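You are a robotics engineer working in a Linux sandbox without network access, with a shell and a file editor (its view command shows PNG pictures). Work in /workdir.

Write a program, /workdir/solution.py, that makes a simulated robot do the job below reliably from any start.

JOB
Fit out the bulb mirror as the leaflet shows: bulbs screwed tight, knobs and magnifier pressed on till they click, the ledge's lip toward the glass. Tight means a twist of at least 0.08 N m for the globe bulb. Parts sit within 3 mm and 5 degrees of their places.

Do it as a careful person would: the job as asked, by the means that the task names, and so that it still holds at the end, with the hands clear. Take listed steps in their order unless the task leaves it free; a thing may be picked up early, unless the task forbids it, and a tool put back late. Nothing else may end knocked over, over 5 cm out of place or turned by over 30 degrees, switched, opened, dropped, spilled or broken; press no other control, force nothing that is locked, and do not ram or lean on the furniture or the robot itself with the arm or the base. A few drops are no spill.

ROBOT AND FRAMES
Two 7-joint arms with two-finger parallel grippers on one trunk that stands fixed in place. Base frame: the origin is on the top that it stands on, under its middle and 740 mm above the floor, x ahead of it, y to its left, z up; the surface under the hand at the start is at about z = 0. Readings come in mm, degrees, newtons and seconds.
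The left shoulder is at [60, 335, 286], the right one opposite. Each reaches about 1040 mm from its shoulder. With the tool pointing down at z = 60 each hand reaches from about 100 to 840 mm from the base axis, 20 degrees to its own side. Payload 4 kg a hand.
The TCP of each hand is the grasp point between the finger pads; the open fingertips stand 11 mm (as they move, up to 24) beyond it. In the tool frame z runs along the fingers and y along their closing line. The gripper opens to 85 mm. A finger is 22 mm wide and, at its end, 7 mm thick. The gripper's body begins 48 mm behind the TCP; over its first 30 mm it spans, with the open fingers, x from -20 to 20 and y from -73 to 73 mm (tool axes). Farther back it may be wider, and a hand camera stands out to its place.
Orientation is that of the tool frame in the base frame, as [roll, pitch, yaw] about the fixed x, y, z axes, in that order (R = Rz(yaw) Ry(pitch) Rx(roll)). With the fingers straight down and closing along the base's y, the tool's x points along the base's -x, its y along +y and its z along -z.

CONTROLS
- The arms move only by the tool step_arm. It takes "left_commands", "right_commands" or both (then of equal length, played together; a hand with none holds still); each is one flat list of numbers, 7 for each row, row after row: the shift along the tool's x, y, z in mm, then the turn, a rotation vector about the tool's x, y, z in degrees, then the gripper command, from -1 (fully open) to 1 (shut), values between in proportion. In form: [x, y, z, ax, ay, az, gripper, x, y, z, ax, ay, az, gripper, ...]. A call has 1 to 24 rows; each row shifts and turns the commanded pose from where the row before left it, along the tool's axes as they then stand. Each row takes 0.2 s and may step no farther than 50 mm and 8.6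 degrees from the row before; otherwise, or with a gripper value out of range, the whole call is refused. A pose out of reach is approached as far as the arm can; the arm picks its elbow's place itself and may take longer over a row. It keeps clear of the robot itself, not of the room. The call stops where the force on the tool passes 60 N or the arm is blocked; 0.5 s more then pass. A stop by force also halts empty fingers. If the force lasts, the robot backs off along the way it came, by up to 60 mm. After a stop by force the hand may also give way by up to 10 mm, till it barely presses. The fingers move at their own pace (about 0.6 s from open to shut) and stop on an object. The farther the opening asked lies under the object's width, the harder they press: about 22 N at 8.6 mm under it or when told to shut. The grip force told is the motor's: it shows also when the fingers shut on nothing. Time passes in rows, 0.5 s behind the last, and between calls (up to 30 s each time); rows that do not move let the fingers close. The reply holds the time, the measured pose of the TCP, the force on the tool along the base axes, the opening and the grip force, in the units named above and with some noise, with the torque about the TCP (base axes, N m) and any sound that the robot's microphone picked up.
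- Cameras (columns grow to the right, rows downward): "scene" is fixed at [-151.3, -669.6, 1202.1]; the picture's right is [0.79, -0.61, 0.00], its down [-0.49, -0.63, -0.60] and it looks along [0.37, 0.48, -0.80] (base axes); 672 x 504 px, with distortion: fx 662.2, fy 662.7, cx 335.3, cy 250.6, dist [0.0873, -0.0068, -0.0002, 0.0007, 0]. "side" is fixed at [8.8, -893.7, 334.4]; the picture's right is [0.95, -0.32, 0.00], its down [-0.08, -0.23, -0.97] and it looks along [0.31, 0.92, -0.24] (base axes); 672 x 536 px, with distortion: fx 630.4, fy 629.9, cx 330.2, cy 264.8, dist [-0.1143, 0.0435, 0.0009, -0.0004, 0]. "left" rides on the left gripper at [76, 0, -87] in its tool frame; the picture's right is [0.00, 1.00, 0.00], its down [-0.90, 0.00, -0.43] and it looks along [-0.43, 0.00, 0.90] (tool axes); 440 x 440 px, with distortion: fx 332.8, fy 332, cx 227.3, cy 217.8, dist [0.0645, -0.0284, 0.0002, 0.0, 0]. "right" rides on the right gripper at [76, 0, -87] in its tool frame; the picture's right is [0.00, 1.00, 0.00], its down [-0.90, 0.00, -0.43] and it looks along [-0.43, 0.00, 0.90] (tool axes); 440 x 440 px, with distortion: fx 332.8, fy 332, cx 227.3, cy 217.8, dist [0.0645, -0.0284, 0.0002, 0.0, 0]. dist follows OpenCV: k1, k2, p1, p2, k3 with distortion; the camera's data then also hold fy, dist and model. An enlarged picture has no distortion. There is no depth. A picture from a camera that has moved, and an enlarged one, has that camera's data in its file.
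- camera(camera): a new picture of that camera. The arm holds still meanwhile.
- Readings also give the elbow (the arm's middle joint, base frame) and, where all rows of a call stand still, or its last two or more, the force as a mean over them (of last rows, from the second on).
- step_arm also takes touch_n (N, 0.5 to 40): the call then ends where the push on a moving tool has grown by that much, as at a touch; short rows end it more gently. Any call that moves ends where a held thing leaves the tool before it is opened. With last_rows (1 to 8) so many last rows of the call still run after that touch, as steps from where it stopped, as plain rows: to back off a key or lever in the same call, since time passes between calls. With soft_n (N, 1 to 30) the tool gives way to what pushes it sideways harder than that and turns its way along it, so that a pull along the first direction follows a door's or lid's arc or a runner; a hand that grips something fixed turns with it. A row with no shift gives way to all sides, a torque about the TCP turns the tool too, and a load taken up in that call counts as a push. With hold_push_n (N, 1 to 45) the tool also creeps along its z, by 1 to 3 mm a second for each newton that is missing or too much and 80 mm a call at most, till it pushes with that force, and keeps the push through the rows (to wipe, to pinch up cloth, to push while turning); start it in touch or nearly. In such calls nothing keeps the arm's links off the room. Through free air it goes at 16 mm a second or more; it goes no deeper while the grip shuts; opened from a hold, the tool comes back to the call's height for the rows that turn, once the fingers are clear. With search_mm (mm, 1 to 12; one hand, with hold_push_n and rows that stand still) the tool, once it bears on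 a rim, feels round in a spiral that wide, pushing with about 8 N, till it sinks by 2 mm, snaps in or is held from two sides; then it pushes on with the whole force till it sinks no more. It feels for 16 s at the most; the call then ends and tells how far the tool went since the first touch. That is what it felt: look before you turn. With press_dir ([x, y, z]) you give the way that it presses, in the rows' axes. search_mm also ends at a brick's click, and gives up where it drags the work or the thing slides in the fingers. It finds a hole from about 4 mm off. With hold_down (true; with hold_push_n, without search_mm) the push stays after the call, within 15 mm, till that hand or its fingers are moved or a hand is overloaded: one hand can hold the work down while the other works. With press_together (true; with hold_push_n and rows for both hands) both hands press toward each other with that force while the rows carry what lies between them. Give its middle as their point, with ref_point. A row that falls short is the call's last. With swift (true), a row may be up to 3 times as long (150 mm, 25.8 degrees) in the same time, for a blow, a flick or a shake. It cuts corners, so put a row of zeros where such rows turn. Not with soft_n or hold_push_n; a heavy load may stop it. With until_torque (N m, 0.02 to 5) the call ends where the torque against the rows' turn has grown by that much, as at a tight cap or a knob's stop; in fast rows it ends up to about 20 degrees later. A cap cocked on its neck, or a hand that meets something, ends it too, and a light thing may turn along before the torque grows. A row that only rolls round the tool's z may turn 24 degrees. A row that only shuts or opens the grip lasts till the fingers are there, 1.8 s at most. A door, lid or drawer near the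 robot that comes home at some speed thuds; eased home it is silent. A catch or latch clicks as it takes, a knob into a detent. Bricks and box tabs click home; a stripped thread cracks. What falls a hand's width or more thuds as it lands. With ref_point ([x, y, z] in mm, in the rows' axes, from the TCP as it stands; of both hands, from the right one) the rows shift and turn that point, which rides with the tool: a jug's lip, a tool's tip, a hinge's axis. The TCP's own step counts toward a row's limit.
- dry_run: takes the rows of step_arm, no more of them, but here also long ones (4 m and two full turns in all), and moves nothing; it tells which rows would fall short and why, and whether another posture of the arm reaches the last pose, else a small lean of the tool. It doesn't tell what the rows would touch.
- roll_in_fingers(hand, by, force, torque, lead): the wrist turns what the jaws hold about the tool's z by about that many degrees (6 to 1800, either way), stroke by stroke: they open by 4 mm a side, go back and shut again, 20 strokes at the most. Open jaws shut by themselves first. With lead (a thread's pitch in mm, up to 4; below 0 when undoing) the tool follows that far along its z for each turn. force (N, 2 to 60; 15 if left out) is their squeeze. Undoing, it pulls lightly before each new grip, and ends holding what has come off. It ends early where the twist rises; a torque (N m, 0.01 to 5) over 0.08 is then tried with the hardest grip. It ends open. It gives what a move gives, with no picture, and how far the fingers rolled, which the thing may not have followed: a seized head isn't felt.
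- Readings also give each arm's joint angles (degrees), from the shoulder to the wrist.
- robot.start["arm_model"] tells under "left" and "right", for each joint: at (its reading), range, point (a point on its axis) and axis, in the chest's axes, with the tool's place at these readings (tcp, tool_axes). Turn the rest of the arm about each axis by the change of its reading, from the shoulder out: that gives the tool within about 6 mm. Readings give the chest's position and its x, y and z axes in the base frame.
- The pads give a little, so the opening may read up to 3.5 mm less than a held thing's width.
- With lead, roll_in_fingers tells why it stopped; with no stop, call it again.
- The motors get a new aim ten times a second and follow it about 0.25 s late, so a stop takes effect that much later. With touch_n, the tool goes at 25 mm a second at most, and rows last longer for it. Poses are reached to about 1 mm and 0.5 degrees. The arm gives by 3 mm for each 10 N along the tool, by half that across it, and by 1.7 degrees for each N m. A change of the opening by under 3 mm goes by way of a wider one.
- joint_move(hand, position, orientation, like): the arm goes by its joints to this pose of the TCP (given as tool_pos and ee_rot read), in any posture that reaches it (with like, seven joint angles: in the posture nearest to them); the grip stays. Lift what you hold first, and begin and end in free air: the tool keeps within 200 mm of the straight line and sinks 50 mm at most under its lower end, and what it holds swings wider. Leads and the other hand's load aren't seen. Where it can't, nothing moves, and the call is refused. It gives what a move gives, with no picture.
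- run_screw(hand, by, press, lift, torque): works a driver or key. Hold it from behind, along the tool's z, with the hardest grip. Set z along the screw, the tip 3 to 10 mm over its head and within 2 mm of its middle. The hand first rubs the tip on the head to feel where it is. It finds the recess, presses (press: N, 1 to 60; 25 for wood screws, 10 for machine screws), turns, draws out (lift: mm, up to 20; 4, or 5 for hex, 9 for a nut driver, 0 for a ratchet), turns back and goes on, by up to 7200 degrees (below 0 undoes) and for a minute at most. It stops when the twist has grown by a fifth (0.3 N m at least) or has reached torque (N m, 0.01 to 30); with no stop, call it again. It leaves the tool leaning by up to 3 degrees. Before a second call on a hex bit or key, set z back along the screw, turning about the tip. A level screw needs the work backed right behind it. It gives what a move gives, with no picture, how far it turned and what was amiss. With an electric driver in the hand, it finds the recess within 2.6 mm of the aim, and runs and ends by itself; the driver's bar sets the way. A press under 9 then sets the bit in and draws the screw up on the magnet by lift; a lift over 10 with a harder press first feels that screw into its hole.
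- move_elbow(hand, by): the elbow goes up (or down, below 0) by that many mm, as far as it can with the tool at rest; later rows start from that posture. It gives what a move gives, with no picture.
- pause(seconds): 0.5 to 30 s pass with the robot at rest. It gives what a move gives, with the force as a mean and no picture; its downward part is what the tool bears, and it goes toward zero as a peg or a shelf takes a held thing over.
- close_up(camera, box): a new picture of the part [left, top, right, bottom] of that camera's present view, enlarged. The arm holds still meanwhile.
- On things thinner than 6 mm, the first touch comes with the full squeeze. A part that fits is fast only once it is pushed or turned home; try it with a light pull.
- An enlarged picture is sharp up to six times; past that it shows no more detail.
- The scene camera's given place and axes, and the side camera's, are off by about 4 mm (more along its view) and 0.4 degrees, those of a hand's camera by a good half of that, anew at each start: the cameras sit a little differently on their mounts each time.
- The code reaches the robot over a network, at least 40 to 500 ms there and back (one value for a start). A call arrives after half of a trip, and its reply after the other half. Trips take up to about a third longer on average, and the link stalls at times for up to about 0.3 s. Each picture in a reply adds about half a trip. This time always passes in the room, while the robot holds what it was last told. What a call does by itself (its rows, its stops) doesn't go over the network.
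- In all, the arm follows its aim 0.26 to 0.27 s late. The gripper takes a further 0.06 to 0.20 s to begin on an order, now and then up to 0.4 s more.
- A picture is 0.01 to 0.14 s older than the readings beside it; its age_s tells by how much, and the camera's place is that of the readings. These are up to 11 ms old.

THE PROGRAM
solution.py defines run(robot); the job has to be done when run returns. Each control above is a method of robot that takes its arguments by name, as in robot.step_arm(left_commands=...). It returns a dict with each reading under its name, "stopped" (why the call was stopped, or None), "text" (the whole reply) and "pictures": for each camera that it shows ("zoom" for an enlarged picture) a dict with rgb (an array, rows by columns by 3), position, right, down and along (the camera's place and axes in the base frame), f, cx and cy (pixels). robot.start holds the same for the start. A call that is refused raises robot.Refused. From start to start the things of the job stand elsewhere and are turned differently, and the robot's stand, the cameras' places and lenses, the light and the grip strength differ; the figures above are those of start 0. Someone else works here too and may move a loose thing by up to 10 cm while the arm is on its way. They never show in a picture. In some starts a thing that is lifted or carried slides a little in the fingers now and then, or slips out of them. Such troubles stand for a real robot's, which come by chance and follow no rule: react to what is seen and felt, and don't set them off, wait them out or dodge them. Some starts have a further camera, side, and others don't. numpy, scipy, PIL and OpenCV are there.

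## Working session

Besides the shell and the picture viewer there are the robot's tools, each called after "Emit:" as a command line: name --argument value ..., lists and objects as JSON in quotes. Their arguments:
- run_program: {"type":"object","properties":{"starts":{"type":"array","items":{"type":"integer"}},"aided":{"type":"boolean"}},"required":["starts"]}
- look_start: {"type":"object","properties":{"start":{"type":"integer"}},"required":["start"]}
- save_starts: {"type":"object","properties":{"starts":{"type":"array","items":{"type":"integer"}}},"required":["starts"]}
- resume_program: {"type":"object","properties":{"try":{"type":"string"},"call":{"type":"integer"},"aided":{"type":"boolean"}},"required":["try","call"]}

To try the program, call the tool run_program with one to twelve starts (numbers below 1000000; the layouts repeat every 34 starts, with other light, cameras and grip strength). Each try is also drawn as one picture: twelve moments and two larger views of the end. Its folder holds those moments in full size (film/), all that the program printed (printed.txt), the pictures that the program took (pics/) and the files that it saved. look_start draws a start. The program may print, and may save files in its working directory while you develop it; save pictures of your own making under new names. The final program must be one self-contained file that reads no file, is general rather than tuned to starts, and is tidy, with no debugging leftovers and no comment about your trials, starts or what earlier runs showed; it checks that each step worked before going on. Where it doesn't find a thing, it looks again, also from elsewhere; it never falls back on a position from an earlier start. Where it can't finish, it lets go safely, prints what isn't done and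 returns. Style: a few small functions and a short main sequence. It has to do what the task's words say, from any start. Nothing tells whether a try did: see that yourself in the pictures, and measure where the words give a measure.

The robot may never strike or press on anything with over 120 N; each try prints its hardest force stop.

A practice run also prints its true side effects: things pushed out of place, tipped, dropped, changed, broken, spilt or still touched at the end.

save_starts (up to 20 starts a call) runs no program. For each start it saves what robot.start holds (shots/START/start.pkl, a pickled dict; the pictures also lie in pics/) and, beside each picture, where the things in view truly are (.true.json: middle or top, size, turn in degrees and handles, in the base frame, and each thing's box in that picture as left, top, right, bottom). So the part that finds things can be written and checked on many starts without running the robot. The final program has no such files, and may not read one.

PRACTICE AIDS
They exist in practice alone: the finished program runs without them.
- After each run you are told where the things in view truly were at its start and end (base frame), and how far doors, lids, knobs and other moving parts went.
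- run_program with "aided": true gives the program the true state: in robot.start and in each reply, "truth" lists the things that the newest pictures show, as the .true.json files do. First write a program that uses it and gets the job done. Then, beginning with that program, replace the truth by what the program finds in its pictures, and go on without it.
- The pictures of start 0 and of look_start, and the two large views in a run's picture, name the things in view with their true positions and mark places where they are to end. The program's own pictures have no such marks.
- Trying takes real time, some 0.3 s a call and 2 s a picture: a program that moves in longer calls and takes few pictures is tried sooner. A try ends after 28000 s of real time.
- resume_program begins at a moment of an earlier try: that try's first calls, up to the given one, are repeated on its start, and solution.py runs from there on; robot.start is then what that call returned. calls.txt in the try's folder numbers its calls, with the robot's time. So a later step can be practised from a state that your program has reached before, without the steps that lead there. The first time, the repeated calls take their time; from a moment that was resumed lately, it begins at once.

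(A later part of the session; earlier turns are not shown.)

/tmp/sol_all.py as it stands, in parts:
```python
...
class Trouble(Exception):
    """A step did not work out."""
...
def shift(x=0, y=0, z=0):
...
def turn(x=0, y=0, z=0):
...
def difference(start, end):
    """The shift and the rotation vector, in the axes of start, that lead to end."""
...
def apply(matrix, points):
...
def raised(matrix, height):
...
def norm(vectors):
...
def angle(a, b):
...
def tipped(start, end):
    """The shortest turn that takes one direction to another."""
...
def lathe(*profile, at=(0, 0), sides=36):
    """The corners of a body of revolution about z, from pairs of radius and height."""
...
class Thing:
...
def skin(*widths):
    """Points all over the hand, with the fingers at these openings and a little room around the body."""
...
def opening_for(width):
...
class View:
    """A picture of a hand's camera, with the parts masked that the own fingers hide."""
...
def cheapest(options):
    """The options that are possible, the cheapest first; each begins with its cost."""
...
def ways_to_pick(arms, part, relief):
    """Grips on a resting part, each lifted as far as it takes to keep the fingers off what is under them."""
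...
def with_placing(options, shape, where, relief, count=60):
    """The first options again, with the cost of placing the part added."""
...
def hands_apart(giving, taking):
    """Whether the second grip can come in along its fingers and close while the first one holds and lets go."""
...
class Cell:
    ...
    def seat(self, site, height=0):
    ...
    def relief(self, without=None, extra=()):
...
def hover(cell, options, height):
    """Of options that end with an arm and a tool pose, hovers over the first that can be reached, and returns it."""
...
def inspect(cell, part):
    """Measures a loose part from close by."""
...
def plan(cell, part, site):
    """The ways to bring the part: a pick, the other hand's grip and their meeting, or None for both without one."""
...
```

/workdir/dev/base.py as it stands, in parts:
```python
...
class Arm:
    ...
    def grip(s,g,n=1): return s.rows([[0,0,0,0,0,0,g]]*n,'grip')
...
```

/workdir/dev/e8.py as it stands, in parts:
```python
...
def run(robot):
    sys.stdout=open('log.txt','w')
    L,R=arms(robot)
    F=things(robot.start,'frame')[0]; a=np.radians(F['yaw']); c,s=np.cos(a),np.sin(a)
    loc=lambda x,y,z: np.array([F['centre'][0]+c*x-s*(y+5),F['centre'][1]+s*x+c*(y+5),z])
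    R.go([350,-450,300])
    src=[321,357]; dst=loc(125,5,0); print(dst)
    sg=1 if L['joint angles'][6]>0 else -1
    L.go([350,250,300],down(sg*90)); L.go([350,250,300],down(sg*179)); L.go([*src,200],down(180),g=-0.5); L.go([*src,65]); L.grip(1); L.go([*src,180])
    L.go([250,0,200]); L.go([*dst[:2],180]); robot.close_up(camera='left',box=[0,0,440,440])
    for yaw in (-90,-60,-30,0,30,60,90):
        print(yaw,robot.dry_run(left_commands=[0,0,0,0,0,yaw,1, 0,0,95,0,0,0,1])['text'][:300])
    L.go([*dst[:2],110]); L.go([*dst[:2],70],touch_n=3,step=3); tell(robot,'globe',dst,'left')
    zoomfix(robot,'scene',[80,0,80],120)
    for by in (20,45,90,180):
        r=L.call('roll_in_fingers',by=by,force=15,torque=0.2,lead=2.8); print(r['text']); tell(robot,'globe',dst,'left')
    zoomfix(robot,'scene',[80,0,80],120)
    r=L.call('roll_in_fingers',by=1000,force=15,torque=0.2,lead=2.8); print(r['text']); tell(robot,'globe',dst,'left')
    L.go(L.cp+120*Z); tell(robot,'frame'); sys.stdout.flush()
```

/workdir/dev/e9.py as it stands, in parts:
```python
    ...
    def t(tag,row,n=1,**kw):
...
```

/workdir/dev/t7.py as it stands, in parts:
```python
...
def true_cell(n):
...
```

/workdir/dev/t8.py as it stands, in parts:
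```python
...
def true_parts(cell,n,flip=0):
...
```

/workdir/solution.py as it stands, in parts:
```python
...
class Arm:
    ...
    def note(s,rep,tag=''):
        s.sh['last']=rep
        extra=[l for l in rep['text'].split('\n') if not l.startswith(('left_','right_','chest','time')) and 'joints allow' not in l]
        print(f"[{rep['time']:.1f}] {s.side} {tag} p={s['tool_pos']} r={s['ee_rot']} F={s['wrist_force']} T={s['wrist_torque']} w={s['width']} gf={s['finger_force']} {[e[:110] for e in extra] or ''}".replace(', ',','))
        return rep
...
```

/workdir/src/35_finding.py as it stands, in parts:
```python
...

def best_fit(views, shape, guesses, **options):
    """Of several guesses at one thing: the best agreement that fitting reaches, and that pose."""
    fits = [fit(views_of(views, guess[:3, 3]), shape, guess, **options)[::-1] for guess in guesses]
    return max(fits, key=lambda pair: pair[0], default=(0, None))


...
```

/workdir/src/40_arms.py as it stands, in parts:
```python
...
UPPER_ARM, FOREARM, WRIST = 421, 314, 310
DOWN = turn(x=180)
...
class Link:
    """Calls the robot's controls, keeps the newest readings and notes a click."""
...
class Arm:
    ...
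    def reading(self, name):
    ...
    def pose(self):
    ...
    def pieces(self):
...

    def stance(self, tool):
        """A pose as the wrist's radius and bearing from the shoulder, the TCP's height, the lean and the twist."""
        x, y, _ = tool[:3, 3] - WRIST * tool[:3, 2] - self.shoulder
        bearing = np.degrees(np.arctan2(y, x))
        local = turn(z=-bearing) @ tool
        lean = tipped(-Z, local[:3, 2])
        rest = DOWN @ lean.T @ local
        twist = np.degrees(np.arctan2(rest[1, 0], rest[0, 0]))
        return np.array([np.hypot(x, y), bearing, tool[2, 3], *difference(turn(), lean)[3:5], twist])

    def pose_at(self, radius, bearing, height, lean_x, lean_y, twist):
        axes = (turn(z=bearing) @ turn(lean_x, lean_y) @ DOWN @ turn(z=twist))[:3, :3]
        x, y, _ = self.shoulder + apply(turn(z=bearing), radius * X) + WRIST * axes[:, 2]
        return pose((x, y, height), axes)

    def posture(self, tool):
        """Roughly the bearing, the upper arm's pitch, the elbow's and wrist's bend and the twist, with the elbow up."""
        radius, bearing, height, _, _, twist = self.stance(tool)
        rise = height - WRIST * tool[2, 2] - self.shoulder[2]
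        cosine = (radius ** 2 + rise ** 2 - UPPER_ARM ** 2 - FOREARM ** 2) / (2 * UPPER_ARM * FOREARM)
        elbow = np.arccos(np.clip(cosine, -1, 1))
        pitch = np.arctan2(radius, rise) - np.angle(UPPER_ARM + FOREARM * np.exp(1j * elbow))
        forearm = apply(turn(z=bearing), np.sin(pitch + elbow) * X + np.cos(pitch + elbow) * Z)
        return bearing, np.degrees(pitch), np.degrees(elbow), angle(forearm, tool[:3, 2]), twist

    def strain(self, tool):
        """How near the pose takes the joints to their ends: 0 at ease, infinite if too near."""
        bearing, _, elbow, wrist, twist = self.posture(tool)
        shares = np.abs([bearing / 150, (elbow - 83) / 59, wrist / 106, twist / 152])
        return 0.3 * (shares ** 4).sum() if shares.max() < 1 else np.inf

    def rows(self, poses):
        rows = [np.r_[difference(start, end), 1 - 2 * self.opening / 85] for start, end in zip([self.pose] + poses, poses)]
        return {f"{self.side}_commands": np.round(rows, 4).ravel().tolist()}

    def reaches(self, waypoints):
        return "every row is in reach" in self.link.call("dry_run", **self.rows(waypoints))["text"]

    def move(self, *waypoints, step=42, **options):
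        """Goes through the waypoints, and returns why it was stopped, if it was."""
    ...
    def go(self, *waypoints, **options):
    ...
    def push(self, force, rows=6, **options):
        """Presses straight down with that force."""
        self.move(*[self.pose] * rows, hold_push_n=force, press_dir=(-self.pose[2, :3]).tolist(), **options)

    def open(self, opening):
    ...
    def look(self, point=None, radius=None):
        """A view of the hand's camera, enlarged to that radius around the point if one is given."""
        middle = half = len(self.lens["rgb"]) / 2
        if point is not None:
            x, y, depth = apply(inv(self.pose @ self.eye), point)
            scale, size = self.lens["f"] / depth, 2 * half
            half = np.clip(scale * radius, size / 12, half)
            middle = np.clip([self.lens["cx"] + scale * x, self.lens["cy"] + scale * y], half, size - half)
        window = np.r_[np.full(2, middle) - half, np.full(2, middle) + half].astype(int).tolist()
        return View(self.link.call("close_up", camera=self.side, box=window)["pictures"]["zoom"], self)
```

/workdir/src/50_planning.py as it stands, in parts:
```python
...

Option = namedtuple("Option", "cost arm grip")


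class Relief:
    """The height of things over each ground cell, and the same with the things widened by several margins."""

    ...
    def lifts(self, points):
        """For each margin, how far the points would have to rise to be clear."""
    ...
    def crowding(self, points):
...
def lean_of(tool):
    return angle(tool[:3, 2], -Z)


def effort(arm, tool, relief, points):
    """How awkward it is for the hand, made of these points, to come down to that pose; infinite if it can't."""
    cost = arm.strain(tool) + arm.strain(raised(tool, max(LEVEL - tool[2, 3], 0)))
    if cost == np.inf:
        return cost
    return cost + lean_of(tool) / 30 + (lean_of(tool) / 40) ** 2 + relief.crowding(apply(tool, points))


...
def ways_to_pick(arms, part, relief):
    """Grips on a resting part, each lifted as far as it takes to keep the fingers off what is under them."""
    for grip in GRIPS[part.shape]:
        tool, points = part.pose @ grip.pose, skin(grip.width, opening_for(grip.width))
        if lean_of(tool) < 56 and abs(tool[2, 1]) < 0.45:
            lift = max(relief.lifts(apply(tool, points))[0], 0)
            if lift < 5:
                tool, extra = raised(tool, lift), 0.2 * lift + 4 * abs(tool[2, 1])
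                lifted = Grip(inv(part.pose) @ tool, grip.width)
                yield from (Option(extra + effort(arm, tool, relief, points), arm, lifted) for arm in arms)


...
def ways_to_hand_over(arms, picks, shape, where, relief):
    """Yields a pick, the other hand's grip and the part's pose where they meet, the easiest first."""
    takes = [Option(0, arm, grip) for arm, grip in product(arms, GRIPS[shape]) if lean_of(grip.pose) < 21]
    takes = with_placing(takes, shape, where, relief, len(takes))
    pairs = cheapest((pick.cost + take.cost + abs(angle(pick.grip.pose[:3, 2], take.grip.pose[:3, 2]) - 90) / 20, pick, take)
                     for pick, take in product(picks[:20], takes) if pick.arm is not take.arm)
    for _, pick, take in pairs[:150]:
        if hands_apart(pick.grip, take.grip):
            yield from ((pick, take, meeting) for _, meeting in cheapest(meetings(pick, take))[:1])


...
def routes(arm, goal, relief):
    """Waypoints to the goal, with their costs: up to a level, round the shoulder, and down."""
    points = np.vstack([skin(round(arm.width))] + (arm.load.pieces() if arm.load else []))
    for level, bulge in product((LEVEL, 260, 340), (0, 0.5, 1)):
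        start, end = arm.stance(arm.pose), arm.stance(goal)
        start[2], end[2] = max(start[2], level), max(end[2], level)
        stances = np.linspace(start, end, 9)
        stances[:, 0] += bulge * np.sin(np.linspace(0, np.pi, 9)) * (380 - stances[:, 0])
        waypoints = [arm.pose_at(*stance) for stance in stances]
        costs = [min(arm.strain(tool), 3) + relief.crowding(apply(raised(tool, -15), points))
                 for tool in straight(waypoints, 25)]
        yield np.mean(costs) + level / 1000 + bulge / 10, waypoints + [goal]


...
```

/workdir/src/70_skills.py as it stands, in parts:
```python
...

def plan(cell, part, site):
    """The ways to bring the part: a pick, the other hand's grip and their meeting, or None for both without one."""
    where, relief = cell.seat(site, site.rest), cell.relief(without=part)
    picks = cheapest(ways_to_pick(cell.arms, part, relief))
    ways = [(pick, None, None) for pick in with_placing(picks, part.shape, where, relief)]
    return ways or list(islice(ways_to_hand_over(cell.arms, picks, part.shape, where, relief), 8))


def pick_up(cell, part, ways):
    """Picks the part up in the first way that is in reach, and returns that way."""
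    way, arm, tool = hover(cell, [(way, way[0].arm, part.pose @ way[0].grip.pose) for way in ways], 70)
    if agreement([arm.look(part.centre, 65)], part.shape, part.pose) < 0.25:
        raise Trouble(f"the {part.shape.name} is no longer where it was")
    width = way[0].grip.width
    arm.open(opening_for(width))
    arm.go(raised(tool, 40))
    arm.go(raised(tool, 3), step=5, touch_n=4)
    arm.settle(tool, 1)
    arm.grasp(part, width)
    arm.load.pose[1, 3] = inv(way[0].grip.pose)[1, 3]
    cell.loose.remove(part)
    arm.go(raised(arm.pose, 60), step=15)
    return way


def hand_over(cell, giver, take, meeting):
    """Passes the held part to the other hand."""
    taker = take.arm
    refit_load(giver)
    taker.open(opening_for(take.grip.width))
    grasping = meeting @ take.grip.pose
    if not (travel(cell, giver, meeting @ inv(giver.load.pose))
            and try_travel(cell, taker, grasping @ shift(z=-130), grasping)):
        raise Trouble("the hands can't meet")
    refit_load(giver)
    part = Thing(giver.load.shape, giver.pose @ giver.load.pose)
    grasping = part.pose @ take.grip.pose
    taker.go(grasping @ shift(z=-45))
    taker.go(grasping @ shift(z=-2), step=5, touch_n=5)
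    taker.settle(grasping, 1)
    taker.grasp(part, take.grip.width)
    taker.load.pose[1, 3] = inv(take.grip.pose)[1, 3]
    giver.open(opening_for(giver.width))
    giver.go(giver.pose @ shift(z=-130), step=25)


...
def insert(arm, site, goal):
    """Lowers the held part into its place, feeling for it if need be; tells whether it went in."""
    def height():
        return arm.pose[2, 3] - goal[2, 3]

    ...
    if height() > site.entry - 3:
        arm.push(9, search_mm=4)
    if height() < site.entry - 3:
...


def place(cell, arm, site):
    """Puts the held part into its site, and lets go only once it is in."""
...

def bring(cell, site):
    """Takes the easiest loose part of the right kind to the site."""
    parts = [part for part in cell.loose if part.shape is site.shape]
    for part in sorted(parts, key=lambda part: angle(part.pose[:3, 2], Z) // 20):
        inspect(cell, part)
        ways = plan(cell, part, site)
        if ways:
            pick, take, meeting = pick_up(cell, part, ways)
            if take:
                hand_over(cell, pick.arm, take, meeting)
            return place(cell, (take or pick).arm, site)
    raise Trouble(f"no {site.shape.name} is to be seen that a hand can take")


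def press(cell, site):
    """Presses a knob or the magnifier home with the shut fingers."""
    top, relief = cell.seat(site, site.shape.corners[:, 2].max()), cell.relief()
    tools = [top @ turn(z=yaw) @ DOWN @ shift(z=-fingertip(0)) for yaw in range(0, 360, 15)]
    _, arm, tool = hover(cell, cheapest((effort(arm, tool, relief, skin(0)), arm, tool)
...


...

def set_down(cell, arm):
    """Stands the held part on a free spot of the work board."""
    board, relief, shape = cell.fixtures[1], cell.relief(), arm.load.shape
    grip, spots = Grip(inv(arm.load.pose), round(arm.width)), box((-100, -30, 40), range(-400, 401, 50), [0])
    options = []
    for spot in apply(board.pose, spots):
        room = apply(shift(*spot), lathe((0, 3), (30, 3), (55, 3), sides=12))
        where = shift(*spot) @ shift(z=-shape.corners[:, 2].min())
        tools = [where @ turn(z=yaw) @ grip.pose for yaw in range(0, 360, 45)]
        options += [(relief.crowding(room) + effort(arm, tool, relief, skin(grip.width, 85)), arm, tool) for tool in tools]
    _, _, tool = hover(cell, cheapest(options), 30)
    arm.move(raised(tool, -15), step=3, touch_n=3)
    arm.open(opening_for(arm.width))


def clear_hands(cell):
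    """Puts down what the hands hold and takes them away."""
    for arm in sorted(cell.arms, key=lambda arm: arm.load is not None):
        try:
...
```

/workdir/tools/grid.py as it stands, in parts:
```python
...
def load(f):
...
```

```bash
cat /tmp/a.txt /tmp/b.txt; top -bn1 | head -12
```

```text
0: [l FAIL [ 402. -296.    3.]] kL1.3/10 kR0.8/0 mL1.1/10 bR0.3/0 bL1.2/10 bL0.4/0 bR0.1/0 bL0.2/0 bL0.1/0 54 s
1: lL3.4/0>H45 kL3.2/20 kL0.5/0 mR0.2/0 bR2.2/20 bL3.8/30 bL0.3/0 bL0.1/0 bL4.0/31 bR7.0/11 43 s
2: lR0.3/0>H45 kR1.3/10 kR0.4/0 mL0.6/0 bR0.3/0 bR1.1/10 bL0.3/0 bL0.4/0 bL0.1/0 bL1.2/10 57 s
3: [l FAIL [ 208. -448.    9.]] kL1.7/10 kR1.5/10 mR0.2/0 bR0.5/0 bR1.4/10 bL0.3/0(screw 60 1.1) bL0.2/0 bL0.1/0 bL0.1/0 78 s
4: [l FAIL [ 224. -388.    9.]] kL0.5/0 kR0.9/0 mR0.4/0 bR0.1/0 bR0.3/0 bR0.1/0 bL0.5/0 bL0.3/0 bL0.5/0 78 s
5: lL0.4/0>H45 kL0.6/0 kR0.4/0 mL0.2/0 bR4.5/30(screw 60 1.2) bL1.3/10 bL0.7/0 bL0.1/0 bL0.1/0 bL10.1/32 67 s
6: lL0.6/0>H45 kR0.9/0 kL4.6/30 mR0.1/0 bR0.2/0 bR0.2/0 bL0.3/0 bL0.2/0 bL0.1/0 bL4.5/44 64 s
7: lL0.7/0>H45 kL0.6/0 kR2.3/0 mL1.2/10 bR1.8/10 bL1.3/10 bL0.4/0 bL0.2/0 bL0.4/0 bR1.2/17>H45 70 s
8: lR1.3/10>H40 kL2.1/10 kR0.5/0 mR0.4/0 bR0.1/0 bR0.6/0 bR0.1/0 bL0.3/0 bL0.4/0 [b FAIL [69.  8. 21.]] 65 s
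17: lR1.4/10>H40 kL1.5/0 kL2.4/20 mR0.1/0 bL0.1/0 bR0.1/0 bR0.2/0 bR0.6/0 bL0.3/0 bL0.5/0 50 s
18: lR0.6/0>H45 kL0.8/0 kR0.7/0 mR0.1/0 bR0.1/0 bR0.3/0 bR0.2/0 bR1.2/10 bL0.3/0 bL0.2/0 47 s
19: lR0.6/0>H45 kR1.4/10 kR0.6/0 mL1.1/10 bR0.2/0 bR0.2/0 bL0.3/0 bL0.2/0 bL0.1/0 [b FAIL [288. 341.  25.]] 77 s
20: lR0.4/0>H45 kL1.7/0 kL2.0/0 mR1.3/10 bR0.6/0 bR0.7/0 bR1.3/10 bL0.3/0 bL0.1/0 bL0.3/0 76 s
21: [l FAIL [ 211. -407.    9.]] kL0.5/0 kR0.6/0 mL1.0/10 bR0.1/0 bR0.2/0 bL0.4/0 bR0.2/0 bL0.1/0 bL0.2/0 76 s
22: lR4.1/20>H55 kL0.9/0 kL2.3/20 mR0.4/0 bR0.6/0 bR0.2/0 bL0.3/0 bL0.2/0 bL0.1/0 bL0.8/9>H45 101 s
23: lR0.3/0>H45 kL1.5/10 kR1.2/0 mR0.5/0 bR0.1/0 bR0.1/0 bR1.1/10 bL0.1/0 bL0.2/0 bL0.1/0 56 s
24: [l FAIL [ 559. -267.    3.]] kL0.9/0 kR0.5/0 mR0.4/0 bR0.3/0 bR1.0/10 bL1.3/10 bR0.4/0 bL0.1/0 bR6.0/3 57 s
top - 20:23:58 up  1:22,  0 users,  load average: 2.00, 1.77, 1.14
Tasks: 76 total, 3 running, 73 sleep, 0 d-sleep, 0 stopped, 0 zombie
%Cpu(s): 97.6 us,  2.4 sy,  0.0 ni,  0.0 id,  0.0 wa,  0.0 hi,  0.0 si,  0.0 st 
MiB Mem :   3987.2 total,   3625.5 free,    406.1 used,    159.0 buff/cache     
MiB Swap:      0.0 total,      0.0 free,      0.0 used.   3581.1 avail Mem 

  PID USER      PR  NI    VIRT    RES    SHR S  %CPU  %MEM     TIME+ COMMAND
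 2904 agent     20   0  496704 109076  47576 R  96.9   2.7   9:23.23 python3.13
 2907 agent     20   0  501460 115304  47532 R  96.9   2.8   9:25.59 python3.13
    1 root      10 -10   67908  13424  10040 S   0.0   0.3   0:18.54 process_a+
    2 root      20   0       0      0      0 S   0.0   0.0   0:00.00 kthreadd
    3 root      20   0       0      0      0 S   0.0   0.0   0:00.00 pool_work+
```

```bash
cd /workdir && kill -- -$(cat /tmp/bash_jobs.1000/9144e471ee85/pid); python3 - <<'E'
p='/workdir/src/40_arms.py'; s=open(p).read()
a=s.index('    def stance(self, tool):'); b=s.index('    def strain(self, tool):')
s=s[:a]+'''    def stance(self, tool):
        """A pose as the TCP's height, the wrist's radius and bearing from the shoulder, the twist, and the lean."""
        x, y, _ = tool[:3, 3] - WRIST * tool[:3, 2] - self.shoulder
        wrist, heading = complex(x, y), complex(tool[0, 0] - tool[1, 1], tool[1, 0] + tool[0, 1])
        lean = complex(*tool[:2, 2]) * abs(wrist) / wrist
        return np.r_[tool[2, 3], abs(wrist), np.angle([wrist, wrist / heading], True), lean.real, lean.imag, tool[2, 2]]

    def pose_at(self, height, radius, bearing, twist, *lean):
        axes = (turn(z=bearing) @ tipped(-Z, np.array(lean)) @ DOWN @ turn(z=twist))[:3, :3]
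        x, y, _ = self.shoulder + apply(turn(z=bearing), radius * X) + WRIST * axes[:, 2]
        return pose((x, y, height), axes)

    def posture(self, tool):
        """Roughly the bearing, the upper arm's pitch, the elbow's and wrist's bend and the twist, with the elbow up."""
        height, radius, bearing, twist, outward, _, upward = self.stance(tool)
        rise = height - WRIST * upward - self.shoulder[2]
        cosine = (radius ** 2 + rise ** 2 - UPPER_ARM ** 2 - FOREARM ** 2) / (2 * UPPER_ARM * FOREARM)
        elbow = np.arccos(min(max(cosine, -1), 1))
        pitch = np.arctan2(radius, rise) - np.angle(UPPER_ARM + FOREARM * np.exp(1j * elbow))
        wrist = np.arccos(0.9999 * (outward * np.sin(pitch + elbow) + upward * np.cos(pitch + elbow)))
        return bearing, *np.degrees([pitch, elbow, wrist]), twist

'''+s[b:]
open(p,'w').write(s)
p='/workdir/src/50_planning.py'; s=open(p).read()
s=s.replace("start[2], end[2] = max(start[2], level), max(end[2], level)","start[0], end[0] = max(start[0], level), max(end[0], level)")
s=s.replace("stances[:, 0] += bulge * np.sin(np.linspace(0, np.pi, 9)) * (380 - stances[:, 0])","stances[:, 1] += bulge * np.sin(np.linspace(0, np.pi, 9)) * (380 - stances[:, 1])")
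s=s.replace("    return angle(tool[:3, 2], -Z)\n","    return np.degrees(np.arccos(-0.999999 * tool[2, 2]))\n")
s=s.replace('''    return cost + lean_of(tool) / 30 + (lean_of(tool) / 40) ** 2 + relief.crowding(apply(tool, points))''','''    across = max(-arm.sign * tool[1, 3], 0)
    return cost + across / 300 + lean_of(tool) / 30 + (lean_of(tool) / 40) ** 2 + relief.crowding(apply(tool, points))''')
open(p,'w').write(s)
E
python3 dev/t7.py 0; python3 -m cProfile -s tottime dev/t8.py 4 | head -30
```

```text
0 relief 0.1 2666
[318.7  419.4  -26.42 153.58  -0.     0.    -1.  ] [-26.42  15.4   86.2   78.39 153.58] [-4.0, 19.8, -42.0, 85.6, 13.3, 79.7, 141.3] 5.684341886080802e-14 [ 40.29   0.39 107.6   72.01   5.29]
1.6325977014730597e-07
[ 286.9   401.06   24.   -156.      0.      0.     -1.  ] [  24.     14.1    93.97   71.93 -156.  ] [-10.7, 19.4, -46.0, 93.2, 14.4, 73.5, 142.2] 5.684341886080802e-14 [-40.29   0.39 107.6   72.01  -5.29]
1.8321635764095845e-07
4: [l FAIL [ 224. -388.    9.]] kL1.2/0 kR0.9/0 mR0.4/0 bR0.8/0 bR1.5/0 bL0.2/0 bL1.2/0 bL1.0/0 bL1.3/0 18 s
         4313472 function calls (4285384 primitive calls) in 19.393 seconds

   Ordered by: internal time

   ncalls  tottime  percall  cumtime  percall filename:lineno(function)
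       32    2.939    0.092    3.922    0.123 sol_all.py:713(__init__)
   103217    2.482    0.000    2.482    0.000 {method 'reduce' of 'numpy.ufunc' objects}
    19638    2.368    0.000    6.684    0.000 sol_all.py:725(lifts)
    38614    1.096    0.000    1.602    0.000 _index_tricks_impl.py:344(__getitem__)
    20819    1.082    0.000    1.087    0.000 sol_all.py:53(apply)
    38588    1.056    0.000    4.028    0.000 sol_all.py:616(posture)
    20987    1.044    0.000    2.394    0.000 sol_all.py:381(cells)
    38588    0.844    0.000    2.784    0.000 sol_all.py:604(stance)
    42004    0.588    0.000    0.810    0.000 _methods.py:98(_clip)
      128    0.520    0.004    0.520    0.004 {dilate}
    77176    0.326    0.000    0.441    0.000 _function_base_impl.py:1671(angle)
    38588    0.315    0.000    4.701    0.000 sol_all.py:626(strain)
    28210    0.270    0.000    0.270    0.000 {Rodrigues}
    62296    0.264    0.000    0.358    0.000 _twodim_base_impl.py:176(eye)
    62293    0.228    0.000    0.585    0.000 sol_all.py:24(pose)
   270752    0.189    0.000    0.189    0.000 {built-in method numpy.array}
    83983    0.173    0.000    0.173    0.000 getlimits.py:698(__init__)
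    62961    0.166    0.000    1.229    0.000 sol_all.py:384(<genexpr>)
    18574    0.157    0.000   10.780    0.001 sol_all.py:737(effort)
   581046    0.153    0.000    0.155    0.000 {built-in method builtins.isinstance}
    22599    0.139    0.000    0.460    0.000 sol_all.py:57(raised)
    38824    0.134    0.000    0.134    0.000 sol_all.py:733(lean_of)
   491237    0.133    0.000    0.133    0.000 {method 'append' of 'list' objects}
    25192    0.126    0.000    0.126    0.000 {method 'astype' of 'numpy.ndarray' objects}bash: kill: (-2900) - No such process
```

```bash
cd /workdir && tail -12 /tmp/a.txt | cut -c1-200; tail -9 /tmp/b.txt| cut -c1-200; cat > dev/t9.py <<'E'
args=sys.argv[1:] if 'sys' in dir() else None
import sys; A=sys.argv[1:]; sys.argv=sys.argv[:1]
exec(open('/workdir/dev/t8.py').read())
for n in map(int,A):
  for flip in (0,180):
    cell=true_cell(n); cell.loose=true_parts(cell,n,flip); p=cell.loose[0]; site=SITES[0]
    where, relief = cell.seat(site, site.rest), cell.relief(without=p)
    picks = cheapest(ways_to_pick(cell.arms, p, relief))
    print(n,flip,[(round(k.cost,1),k.arm.side[0],round(angle(k.grip.pose[:3,2],-Z)),round(k.grip.pose[2,0])) for k in picks[:20]])
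    takes = [Option(0, arm, grip) for arm, grip in product(cell.arms, GRIPS[LEDGE]) if lean_of(grip.pose) < 21]
    takes = with_placing(takes, LEDGE, where, relief, len(takes))
    print('  takes',[(round(k.cost,1),k.arm.side[0],round(lean_of(k.grip.pose)),round(k.grip.pose[0,0])) for k in takes])
    print('  apart',[[int(hands_apart(k.grip,t.grip)) for t in takes if t.arm is not k.arm] for k in picks[:12]])
    W=plan(cell,p,site); print('  ways',[(round(a.cost,1),round(b.cost,1)) for a,b,m in W])
E
python3 dev/t9.py 4 0 3 24
```

```text
5: lL0.4/0>H45 kL0.6/0 kR0.4/0 mL0.2/0 bR4.5/30(screw 60 1.2) bL1.3/10 bL0.7/0 bL0.1/0 bL0.1/0 bL10.1/32 67 s
6: lL0.6/0>H45 kR0.9/0 kL4.6/30 mR0.1/0 bR0.2/0 bR0.2/0 bL0.3/0 bL0.2/0 bL0.1/0 bL4.5/44 64 s
7: lL0.7/0>H45 kL0.6/0 kR2.3/0 mL1.2/10 bR1.8/10 bL1.3/10 bL0.4/0 bL0.2/0 bL0.4/0 bR1.2/17>H45 70 s
8: lR1.3/10>H40 kL2.1/10 kR0.5/0 mR0.4/0 bR0.1/0 bR0.6/0 bR0.1/0 bL0.3/0 bL0.4/0 [b FAIL [69.  8. 21.]] 65 s
9: lL0.8/0>H45 kR2.3/10 kR0.7/0 mR0.2/0 bR0.3/0(screw 60 1.2) bR0.7/0 bL0.4/0 bL0.1/0 bL0.1/0 bL4.6/33 38 s
10: lR0.6/0>H45 kL0.8/0 kR0.4/0 mL0.2/0 bR0.4/0 bR2.1/20 bL0.1/0 bL0.1/0 bL0.1/0 bL2.5/36>H55 55 s
11: lR0.5/0>H45 kL0.5/0 kR1.2/0 mL1.1/10 bR0.7/0 bL2.3/20 bR0.2/0 bL0.3/0 bL0.1/0 bL0.1/0 54 s
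12: lL1.5/0>H45 kL4.2/20 kL0.5/0 mR0.1/0 bR0.2/0 bR0.2/0 bR1.1/10 bL0.5/0 bL0.1/0 bL4.8/23 47 s
13: lR0.7/0>H45 kL0.6/0 kR0.6/0 mR0.1/0 bR0.3/0 bL1.2/10 bL0.1/0 bL0.1/0 [b FAIL [530. 218.  25.]] bL0.7/3>H60 70 s
14: [l FAIL [ 215. -349.    9.]] kR0.7/0 kR0.4/0 mL0.2/0 bR0.1/0 bR0.2/0 bR1.1/10 bL0.6/0(screw 20 3.5) bL0.4/0 bL0.1/0 40 s
15: lR1.4/10>H40 kR0.9/0 kR1.2/0 mR0.3/0 bR0.3/0 bL1.2/10 bR0.4/0 bL0.2/0 bL0.1/0 bL0.1/0 43 s
16: lR0.3/0>H45 kL1.9/10 kL4.5/20 mL1.2/10 bR0.2/0 bR1.0/10 bL0.2/0 bL0.1/0 bL0.2/0 bL0.1/0 45 s
25: lL0.4/0>H45 kR0.8/0 kR0.9/0 mR0.1/0 bR1.2/10 bL2.3/20 bL0.2/0 bL0.1/0 bL0.1/0 bL0.1/0 49 s
26: lL0.5/0>H45 kL1.0/0 kR0.4/0 mR0.3/0 bR1.1/10 bL0.4/0 bR0.2/0 bL0.2/0(screw 60 1.6) bL0.4/0 bR6.6/26 37 s
27: lL0.4/0>H45 kL2.4/20 kL0.4/0 mL1.0/10 bR0.2/0 bL1.2/10 bL0.1/0 bL0.1/0 bL0.1/0 bR5.5/13 39 s
28: lR0.6/0>H45 kL3.0/20 kR0.6/0 mL0.6/0 bR0.1/0 bR0.2/0 bR0.2/0 bL0.5/0 bL0.3/0 bL0.2/0 52 s
29: lL0.8/0>H45 kR0.8/0 kR0.6/0 mR0.3/0 bR0.1/0 bL0.5/0 bL0.2/0 bR4.3/33 [b FAIL [238. 200.  27.]] bL5.7/35 59 s
30: lR2.5/10>H40 kL1.3/10 kR0.7/0 mR0.3/0 bR2.1/20 bR2.8/20 bR1.3/10 bL0.5/0 bL0.2/0 bL0.3/0 41 s
31: lR0.6/0>H45 kL0.6/0 kR0.7/0 mR0.2/0 bR0.2/0 bR0.2/0 bL0.4/0 bR0.4/0 bL0.2/0 bL0.5/0 40 s
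32: lR3.4/0>H45 kL0.9/0 kR0.7/0 mL0.6/0 bR0.3/0 bR1.0/10 bL0.2/0 bL0.2/0 bL0.1/0 bL0.2/0 41 s
33: lR0.6/0>H45 kL0.4/0 kR1.3/0 mL0.7/0 bR0.2/0 bR1.0/10 bL0.4/0 bL0.2/0 bL0.1/0 bR3.9/26 44 s
4 0 [(np.float64(2.2), 'r', 70, 1)]
  takes [(np.float64(0.2), 'r', 0, -1), (np.float64(0.4), 'l', 0, 1), (np.float64(0.6), 'r', 0, 1), (np.float64(0.8), 'r', 15, -1), (np.float64(1.0), 'l', 15, 1), (np.float64(1.1), 'r', 15, -1), (np.float64(1.1), 'l', 15, 1), (np.float64(1.3), 'r', 15, 1), (np.float64(1.4), 'r', 15, 1), (np.float64(1.6), 'l', 15, -1)]
  apart [[0, 0, 0, 0]]
  ways []
4 180 [(np.float64(2.3), 'r', 110, -1)]
  takes [(np.float64(0.2), 'r', 0, -1), (np.float64(0.4), 'l', 0, 1), (np.float64(0.6), 'r', 0, 1), (np.float64(0.8), 'r', 15, -1), (np.float64(1.0), 'l', 15, 1), (np.float64(1.1), 'r', 15, -1), (np.float64(1.1), 'l', 15, 1), (np.float64(1.3), 'r', 15, 1), (np.float64(1.4), 'r', 15, 1), (np.float64(1.6), 'l', 15, -1)]
  apart [[1, 1, 1, 1]]
  ways [(np.float64(2.3), np.float64(0.4)), (np.float64(2.3), np.float64(1.0)), (np.float64(2.3), np.float64(1.1)), (np.float64(2.3), np.float64(1.6))]
0 0 []
  takes [(np.float64(0.8), 'l', 0, 1), (np.float64(0.9), 'r', 15, 1), (np.float64(1.0), 'l', 0, -1), (np.float64(1.4), 'l', 15, 1), (np.float64(1.4), 'r', 15, -1), (np.float64(1.5), 'l', 15, 1), (np.float64(1.5), 'l', 15, -1), (np.float64(1.8), 'l', 15, -1)]
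  apart []
  ways []
0 180 []
  takes [(np.float64(0.8), 'l', 0, 1), (np.float64(0.9), 'r', 15, 1), (np.float64(1.0), 'l', 0, -1), (np.float64(1.4), 'l', 15, 1), (np.float64(1.4), 'r', 15, -1), (np.float64(1.5), 'l', 15, 1), (np.float64(1.5), 'l', 15, -1), (np.float64(1.8), 'l', 15, -1)]
  apart []
  ways []
3 0 [(np.float64(2.3), 'r', 70, 1), (np.float64(2.8), 'r', 70, -1)]
  takes [(np.float64(0.2), 'r', 0, 1), (np.float64(0.7), 'l', 0, 1), (np.float64(0.7), 'l', 0, -1), (np.float64(0.7), 'r', 15, 1), (np.float64(1.3), 'l', 15, 1), (np.float64(1.3), 'l', 15, -1), (np.float64(1.4), 'l', 15, -1), (np.float64(1.4), 'l', 15, 1)]
  apart [[0, 0, 0, 0, 0, 0], [0, 0, 0, 0, 0, 0]]
  ways []
3 180 []
  takes [(np.float64(0.2), 'r', 0, 1), (np.float64(0.7), 'l', 0, 1), (np.float64(0.7), 'l', 0, -1), (np.float64(0.7), 'r', 15, 1), (np.float64(1.3), 'l', 15, 1), (np.float64(1.3), 'l', 15, -1), (np.float64(1.4), 'l', 15, -1), (np.float64(1.4), 'l', 15, 1)]
  apart []
  ways []
24 0 []
  takes [(np.float64(0.1), 'l', 0, 1), (np.float64(0.2), 'r', 0, -1), (np.float64(0.6), 'l', 0, -1), (np.float64(0.7), 'l', 15, 1), (np.float64(0.8), 'r', 0, 1), (np.float64(0.9), 'r', 15, -1), (np.float64(0.9), 'r', 15, -1), (np.float64(0.9), 'l', 15, 1), (np.float64(1.3), 'l', 15, -1), (np.float64(1.4), 'r', 15, 1)]
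  apart []
  ways []
24 180 [(np.float64(5.8), 'r', 70, -1)]
  takes [(np.float64(0.1), 'l', 0, 1), (np.float64(0.2), 'r', 0, -1), (np.float64(0.6), 'l', 0, -1), (np.float64(0.7), 'l', 15, 1), (np.float64(0.8), 'r', 0, 1), (np.float64(0.9), 'r', 15, -1), (np.float64(0.9), 'r', 15, -1), (np.float64(0.9), 'l', 15, 1), (np.float64(1.3), 'l', 15, -1), (np.float64(1.4), 'r', 15, 1)]
  apart [[0, 0, 0, 0, 0]]
  ways []
```

```bash
cd /workdir && python3 - <<'E'
p='/workdir/src/40_arms.py'; s=open(p).read()
s=s.replace('''        shares = np.abs([bearing / 150, (elbow - 83) / 59, wrist / 106, twist / 152])
        return 0.3 * (shares ** 4).sum() if shares.max() < 1 else np.inf''','''        shares = np.abs([bearing / 150, (elbow - 83) / 59, wrist / 106])
        return 0.3 * (shares ** 4).sum() + 0.3 * (twist / 135) ** 8 if shares.max() < 1 else np.inf''')
open(p,'w').write(s)
p='/workdir/src/50_planning.py'; s=open(p).read()
s=s.replace("            if lift < 5:","            if lift < 7.5:")
s=s.replace('''        start[0], end[0] = max(start[0], level), max(end[0], level)
''','''        start[0], end[0] = max(start[0], level), max(end[0], level)
        start[3] += 360 * round((arm.sign * arm.reading("joint angles")[6] - start[3]) / 360)
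''')
open(p,'w').write(s)
p='/workdir/src/70_skills.py'; s=open(p).read()
a=s.index('def set_down'); b=s.index('def clear_hands')
s=s[:a]+s[b:]
s=s.replace('''def hand_over(''','''def set_down(cell, arm):
    """Puts the held part, leaning as it is now, on a free spot of the work board."""
    relief, held, options = cell.relief(), arm.pose @ arm.load.pose, []
    points = np.vstack([skin(round(arm.width), 85), *arm.load.pieces()])
    for spot in apply(cell.fixtures[1].pose, box((-90, -20, 50), range(-400, 401, 50), [0])):
        room = relief.crowding(spot + lathe((0, 2), (25, 2), (50, 2), sides=12))
        for yaw in range(0, 360, 45):
            tool = shift(*spot) @ turn(z=yaw) @ shift(*-held[:3, 3]) @ arm.pose
            tool = raised(tool, relief.lifts(apply(tool, points))[0])
            options.append((room + effort(arm, tool, relief, points), arm, tool))
    _, _, tool = hover(cell, cheapest(options), 30)
    arm.move(raised(tool, -12), step=3, touch_n=2)
    cell.loose.append(Thing(arm.load.shape, arm.pose @ arm.load.pose))
    arm.open(opening_for(arm.width))
    arm.go(raised(arm.pose, 50), step=15)


def hand_over(''')
a=s.index('def plan('); b=s.index('def pick_up')
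s=s[:a]+'''def plan(cell, part, site):
    """The ways to bring the part to the site: with one hand, else from hand to hand, else by another spot first."""
    where, relief = cell.seat(site, site.rest), cell.relief(without=part)
    picks = cheapest(ways_to_pick(cell.arms, part, relief))
    return ([Way(pick, pick, None) for pick in with_placing(picks, part.shape, where, relief)]
            or list(islice(ways_to_hand_over(cell.arms, picks, part.shape, where, relief), 8))
            or [Way(pick, None, None) for pick in picks])


'''+s[b:]
s=s.replace("(way, way[0].arm, part.pose @ way[0].grip.pose)","(way, way.pick.arm, part.pose @ way.pick.grip.pose)").replace("way[0].grip","way.pick.grip")
a=s.index('def bring('); b=s.index('def press(')
s=s[:a]+'''def bring(cell, site):
    """Takes the easiest loose part of the right kind to the site."""
    parts = [part for part in cell.loose if part.shape is site.shape]
    for part in sorted(parts, key=lambda part: angle(part.pose[:3, 2], Z) // 20):
        inspect(cell, part)
        ways = plan(cell, part, site)
        if ways:
            pick, take, meeting = pick_up(cell, part, ways)
            if take is None:
                set_down(cell, pick.arm)
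                raise Trouble(f"the {site.shape.name} had to be moved to get a grip on it")
            if take is not pick:
                hand_over(cell, pick.arm, take, meeting)
            return place(cell, take.arm, site)
    raise Trouble(f"no {site.shape.name} is to be seen that a hand can take")


'''+s[b:]
open(p,'w').write(s)
p='/workdir/src/50_planning.py'; s=open(p).read()
s=s.replace('''Option = namedtuple("Option", "cost arm grip")
''','''Option = namedtuple("Option", "cost arm grip")

# A way to bring a part: the options that pick it and that place it, and its pose where it changes hands.
Way = namedtuple("Way", "pick take meeting")
''').replace("yield from ((pick, take, meeting) for _, meeting","yield from (Way(pick, take, meeting) for _, meeting")
s=s.replace('"""Yields a pick, the other hand\'s grip and the part\'s pose where they meet, the easiest first."""','"""Yields ways in which one hand picks the part and the other takes it over, the easiest first."""')
open(p,'w').write(s)
E
cat > dev/trace.py <<'E'


# ======== dev tracing (not part of the final program)
import sys, time, json, traceback, pickle
np.set_printoptions(precision=1, suppress=True, linewidth=200)
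_LOG = []
def _p(*a):
    _LOG[0].write(' '.join(str(x) for x in a) + '\n'); _LOG[0].flush()
_S = dict(n=0, t=0, truth=[], link=None, depth=0)
def _v(a, d=1): return '[' + ','.join(f'{x:.{d}f}' for x in np.ravel(a)) + ']'
def _T(T): return f'{_v(T[:3,3])}z{_v(T[:3,2],2)}'
_call = Link.call
def _traced_call(self, control, **k):
    _S['n'] += 1; _S['link'] = self
    try: r = _call(self, control, **k)
    except Trouble as e:
        _p('   !', control, e); raise
    _S['t'] = self.readings['time']
    if r.get('truth') is not None and control == 'close_up': _S['truth'] = r['truth']
    side = k.get('hand') or k.get('camera') or ('left' if 'left_commands' in k else 'right')
    R = self.readings
    extra = [l[:150] for l in r['text'].split('\n') if not l.startswith(('left_', 'right_', 'chest', 'time')) and 'joints allow' not in l and l]
    if control == 'dry_run':
        if 'every row is in reach' not in r['text']: _p(f"    #{_S['n']} dry {side[0]} NO", r['text'][:260].replace('\n', ' '))
        return r
    opts = {a: b for a, b in k.items() if a in ('touch_n', 'hold_push_n', 'search_mm', 'by', 'soft_n')}
    if control == 'close_up': extra = ''
    rows = len(k.get(side + '_commands', [])) // 7
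    _p(f"    #{_S['n']} {R['time']:.1f} {side[0]} {control[:5]}{rows or ''} {opts or ''} p={R[side+'_tool_pos']} r={R[side+'_ee_rot']} F={R[side+'_wrist_force']} w={R[side+'_width']} J={_v(R[side+'_joint angles'],0)} {extra or ''}".replace(', ', ','))
    return r
Link.call = _traced_call
def _truth(name, near):
    ts = [t for t in _S['truth'] if t['name'].endswith(name) and 'centre' in t]
    if not ts: return 'no truth'
    t = min(ts, key=lambda t: norm(np.array(t['centre']) - near))
    return f"true {t['centre']} yaw {t['yaw']} T{t['tilt']} err {_v(near - np.array(t['centre']))}"
_MID = {'bulb': (0, 0, -16), 'ledge': (0, 4.5, 0), 'frame': (0, -5, -11)}
def _thing(shape, T):
    return f"{shape.name} {_T(T)} T{angle(T[:3,2],Z):.1f} " + _truth(shape.name, apply(T, _MID.get(shape.name, (0, 0, 0))))
def _wrap(name, after=None, before=None):
    f = globals()[name]
    def g(*a, **k):
        t = time.process_time()
        _p(f"> {name} t={_S['t']:.0f} #{_S['n']}", before(*a) if before else '')
        try: r = f(*a, **k)
        except Trouble as e:
            _p(f"< {name} TROUBLE {e}"); raise
        if after: _p(f"< {name} cpu {time.process_time()-t:.1f}", after(r, *a))
        return r
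    globals()[name] = g
_fit = fit
def fit(views, shape, guess, *a, **k):
    where, ag = _fit(views, shape, guess, *a, **k)
    if sys._getframe(1).f_code.co_name not in ('<listcomp>', 'best_fit'):
        _p(f"  fit[{sys._getframe(1).f_code.co_name}] ag={ag:.2f} d={_v(difference(guess, where))}", _thing(shape, where))
        _S.setdefault('fits', []).append(dict(n=_S['n'], by=sys._getframe(1).f_code.co_name, shape=shape.name, guess=guess, where=where, views=[(v.n, v.tool, v.arm.mount, v.arm.side, v.width) for v in views]))
    return where, ag
_init = View.__init__
def _vinit(self, picture, arm):
    _init(self, picture, arm); self.n = _S['n']; self.width = arm.width
    _S.setdefault('views', {})[self.n] = dict(tool=self.tool, side=arm.side, width=arm.width, mount=arm.mount, truth=_S['truth'])
View.__init__ = _vinit
_wrap('survey', lambda r, cell, o: '\n'.join([''] + [f"  mount {a.side} {_v(a.mount,2)}" for a in cell.arms] + [f"  {t.shape.name} {_T(t.pose)} yaw {np.degrees(np.arctan2(t.pose[1,0],t.pose[0,0])):.1f}" for t in cell.fixtures + cell.loose]))
_wrap('fit_out', lambda r, *a: 'DONE ' + a[1].name, lambda cell, site: site.name)
_wrap('inspect', lambda r, cell, part: _thing(part.shape, part.pose), lambda cell, part: _T(part.pose))
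_wrap('plan', lambda r, cell, part, site: [f"{w.pick.arm.side[0]} {w.pick.cost:.1f} lean{lean_of(part.pose@w.pick.grip.pose):.0f} rel{lean_of(w.pick.grip.pose):.0f} {'direct' if w.take is w.pick else 'move' if w.take is None else 'hand'}" for w in r[:2]])
_wrap('insert', lambda r, arm, site, goal: f"in={r} off={_v(arm.pose[:3,3]-goal[:3,3])}", lambda arm, site, goal: _T(goal))
_wrap('check', lambda r, cell, site: '')
for _n in ('pick_up', 'hand_over', 'place', 'press', 'screw', 'set_down', 'clear_hands'): _wrap(_n)
_agreement = agreement
def agreement(views, shape, where):
    ag = _agreement(views, shape, where)
    if sys._getframe(1).f_code.co_name not in ('fit',): _p(f"  agreement[{sys._getframe(1).f_code.co_name}] {ag:.2f}", _thing(shape, where))
    return ag
_print = print
def print(*a):
    _p('PRINT', *a); _print(f"[{_S['t']:.0f}]", *a)
_run = run
def run(robot):
    _LOG.append(open('log.txt', 'w'))
    try: _run(robot)
    except Exception:
        _p(traceback.format_exc()); _print(traceback.format_exc()[-600:])
    pickle.dump({k: _S.get(k) for k in ('fits', 'views')}, open('trace.pkl', 'wb'))
E
cat > build.sh <<'E'
#!/bin/bash
# ./build.sh            -> final solution.py ;  ./build.sh dev/trace.py [dev/x.py] -> with dev additions
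cd /workdir; cat src/*.py "$@" > solution.py; python3 -c "import ast;ast.parse(open('solution.py').read())" && wc -l solution.py
E
chmod +x build.sh; ./build.sh dev/trace.py; python3 dev/t8.py 4 14 21
```

```text
1296 solution.pyTraceback (most recent call last):
  File "/workdir/dev/t8.py", line 25, in <module>
    pk,tk,m=W[0]; o+=f" {site.shape.name[0]}{pk.arm.side[0].upper()}{pk.cost:.1f}/{lean_of(p.pose@pk.grip.pose):.0f}"+(f'>H{lean_of(m@pk.grip.pose):.0f}' if tk else '')
                                                                                                                                    ~^~~~~~~~~~~~~
ValueError: matmul: Input operand 0 does not have enough dimensions (has 0, gufunc core with signature (n?,k),(k,m?)->(n?,m?) requires 1)
```

```bash
cd /workdir && sed -i "s/ if tk else '')/ if m is not None else '' if tk else '>MOVE')/" dev/t8.py && python3 dev/t8.py 4 14 21; wc -l src/*
```

```text
4: lR2.2/20>MOVE kL1.2/0 kR0.9/0 mR0.4/0 bR0.8/0 bR1.5/0 bL0.2/0 bL1.2/0 bL1.0/0 bL1.3/0 20 s
14: lR2.3/20>MOVE kR1.0/0 kR0.8/0 mL1.1/0 bR0.8/0 bR1.3/0 bR2.2/10 bL0.6/0(screw 20 3.5) bL0.4/0(screw 90 1.3) bL0.4/0(screw 90 1.4) 27 s
21: lL4.4/20>MOVE kL1.1/0 kR0.6/0 mL2.4/10 bR0.9/0 bR1.2/0 bL0.4/0 bR0.7/0 bL0.7/0 bL0.8/0 30 s
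   77 src/10_geometry.py
   79 src/20_shapes.py
   52 src/25_hand.py
  162 src/30_vision.py
  173 src/35_finding.py
  150 src/40_arms.py
  149 src/50_planning.py
  145 src/60_work.py
  225 src/70_skills.py
 1212 total
```

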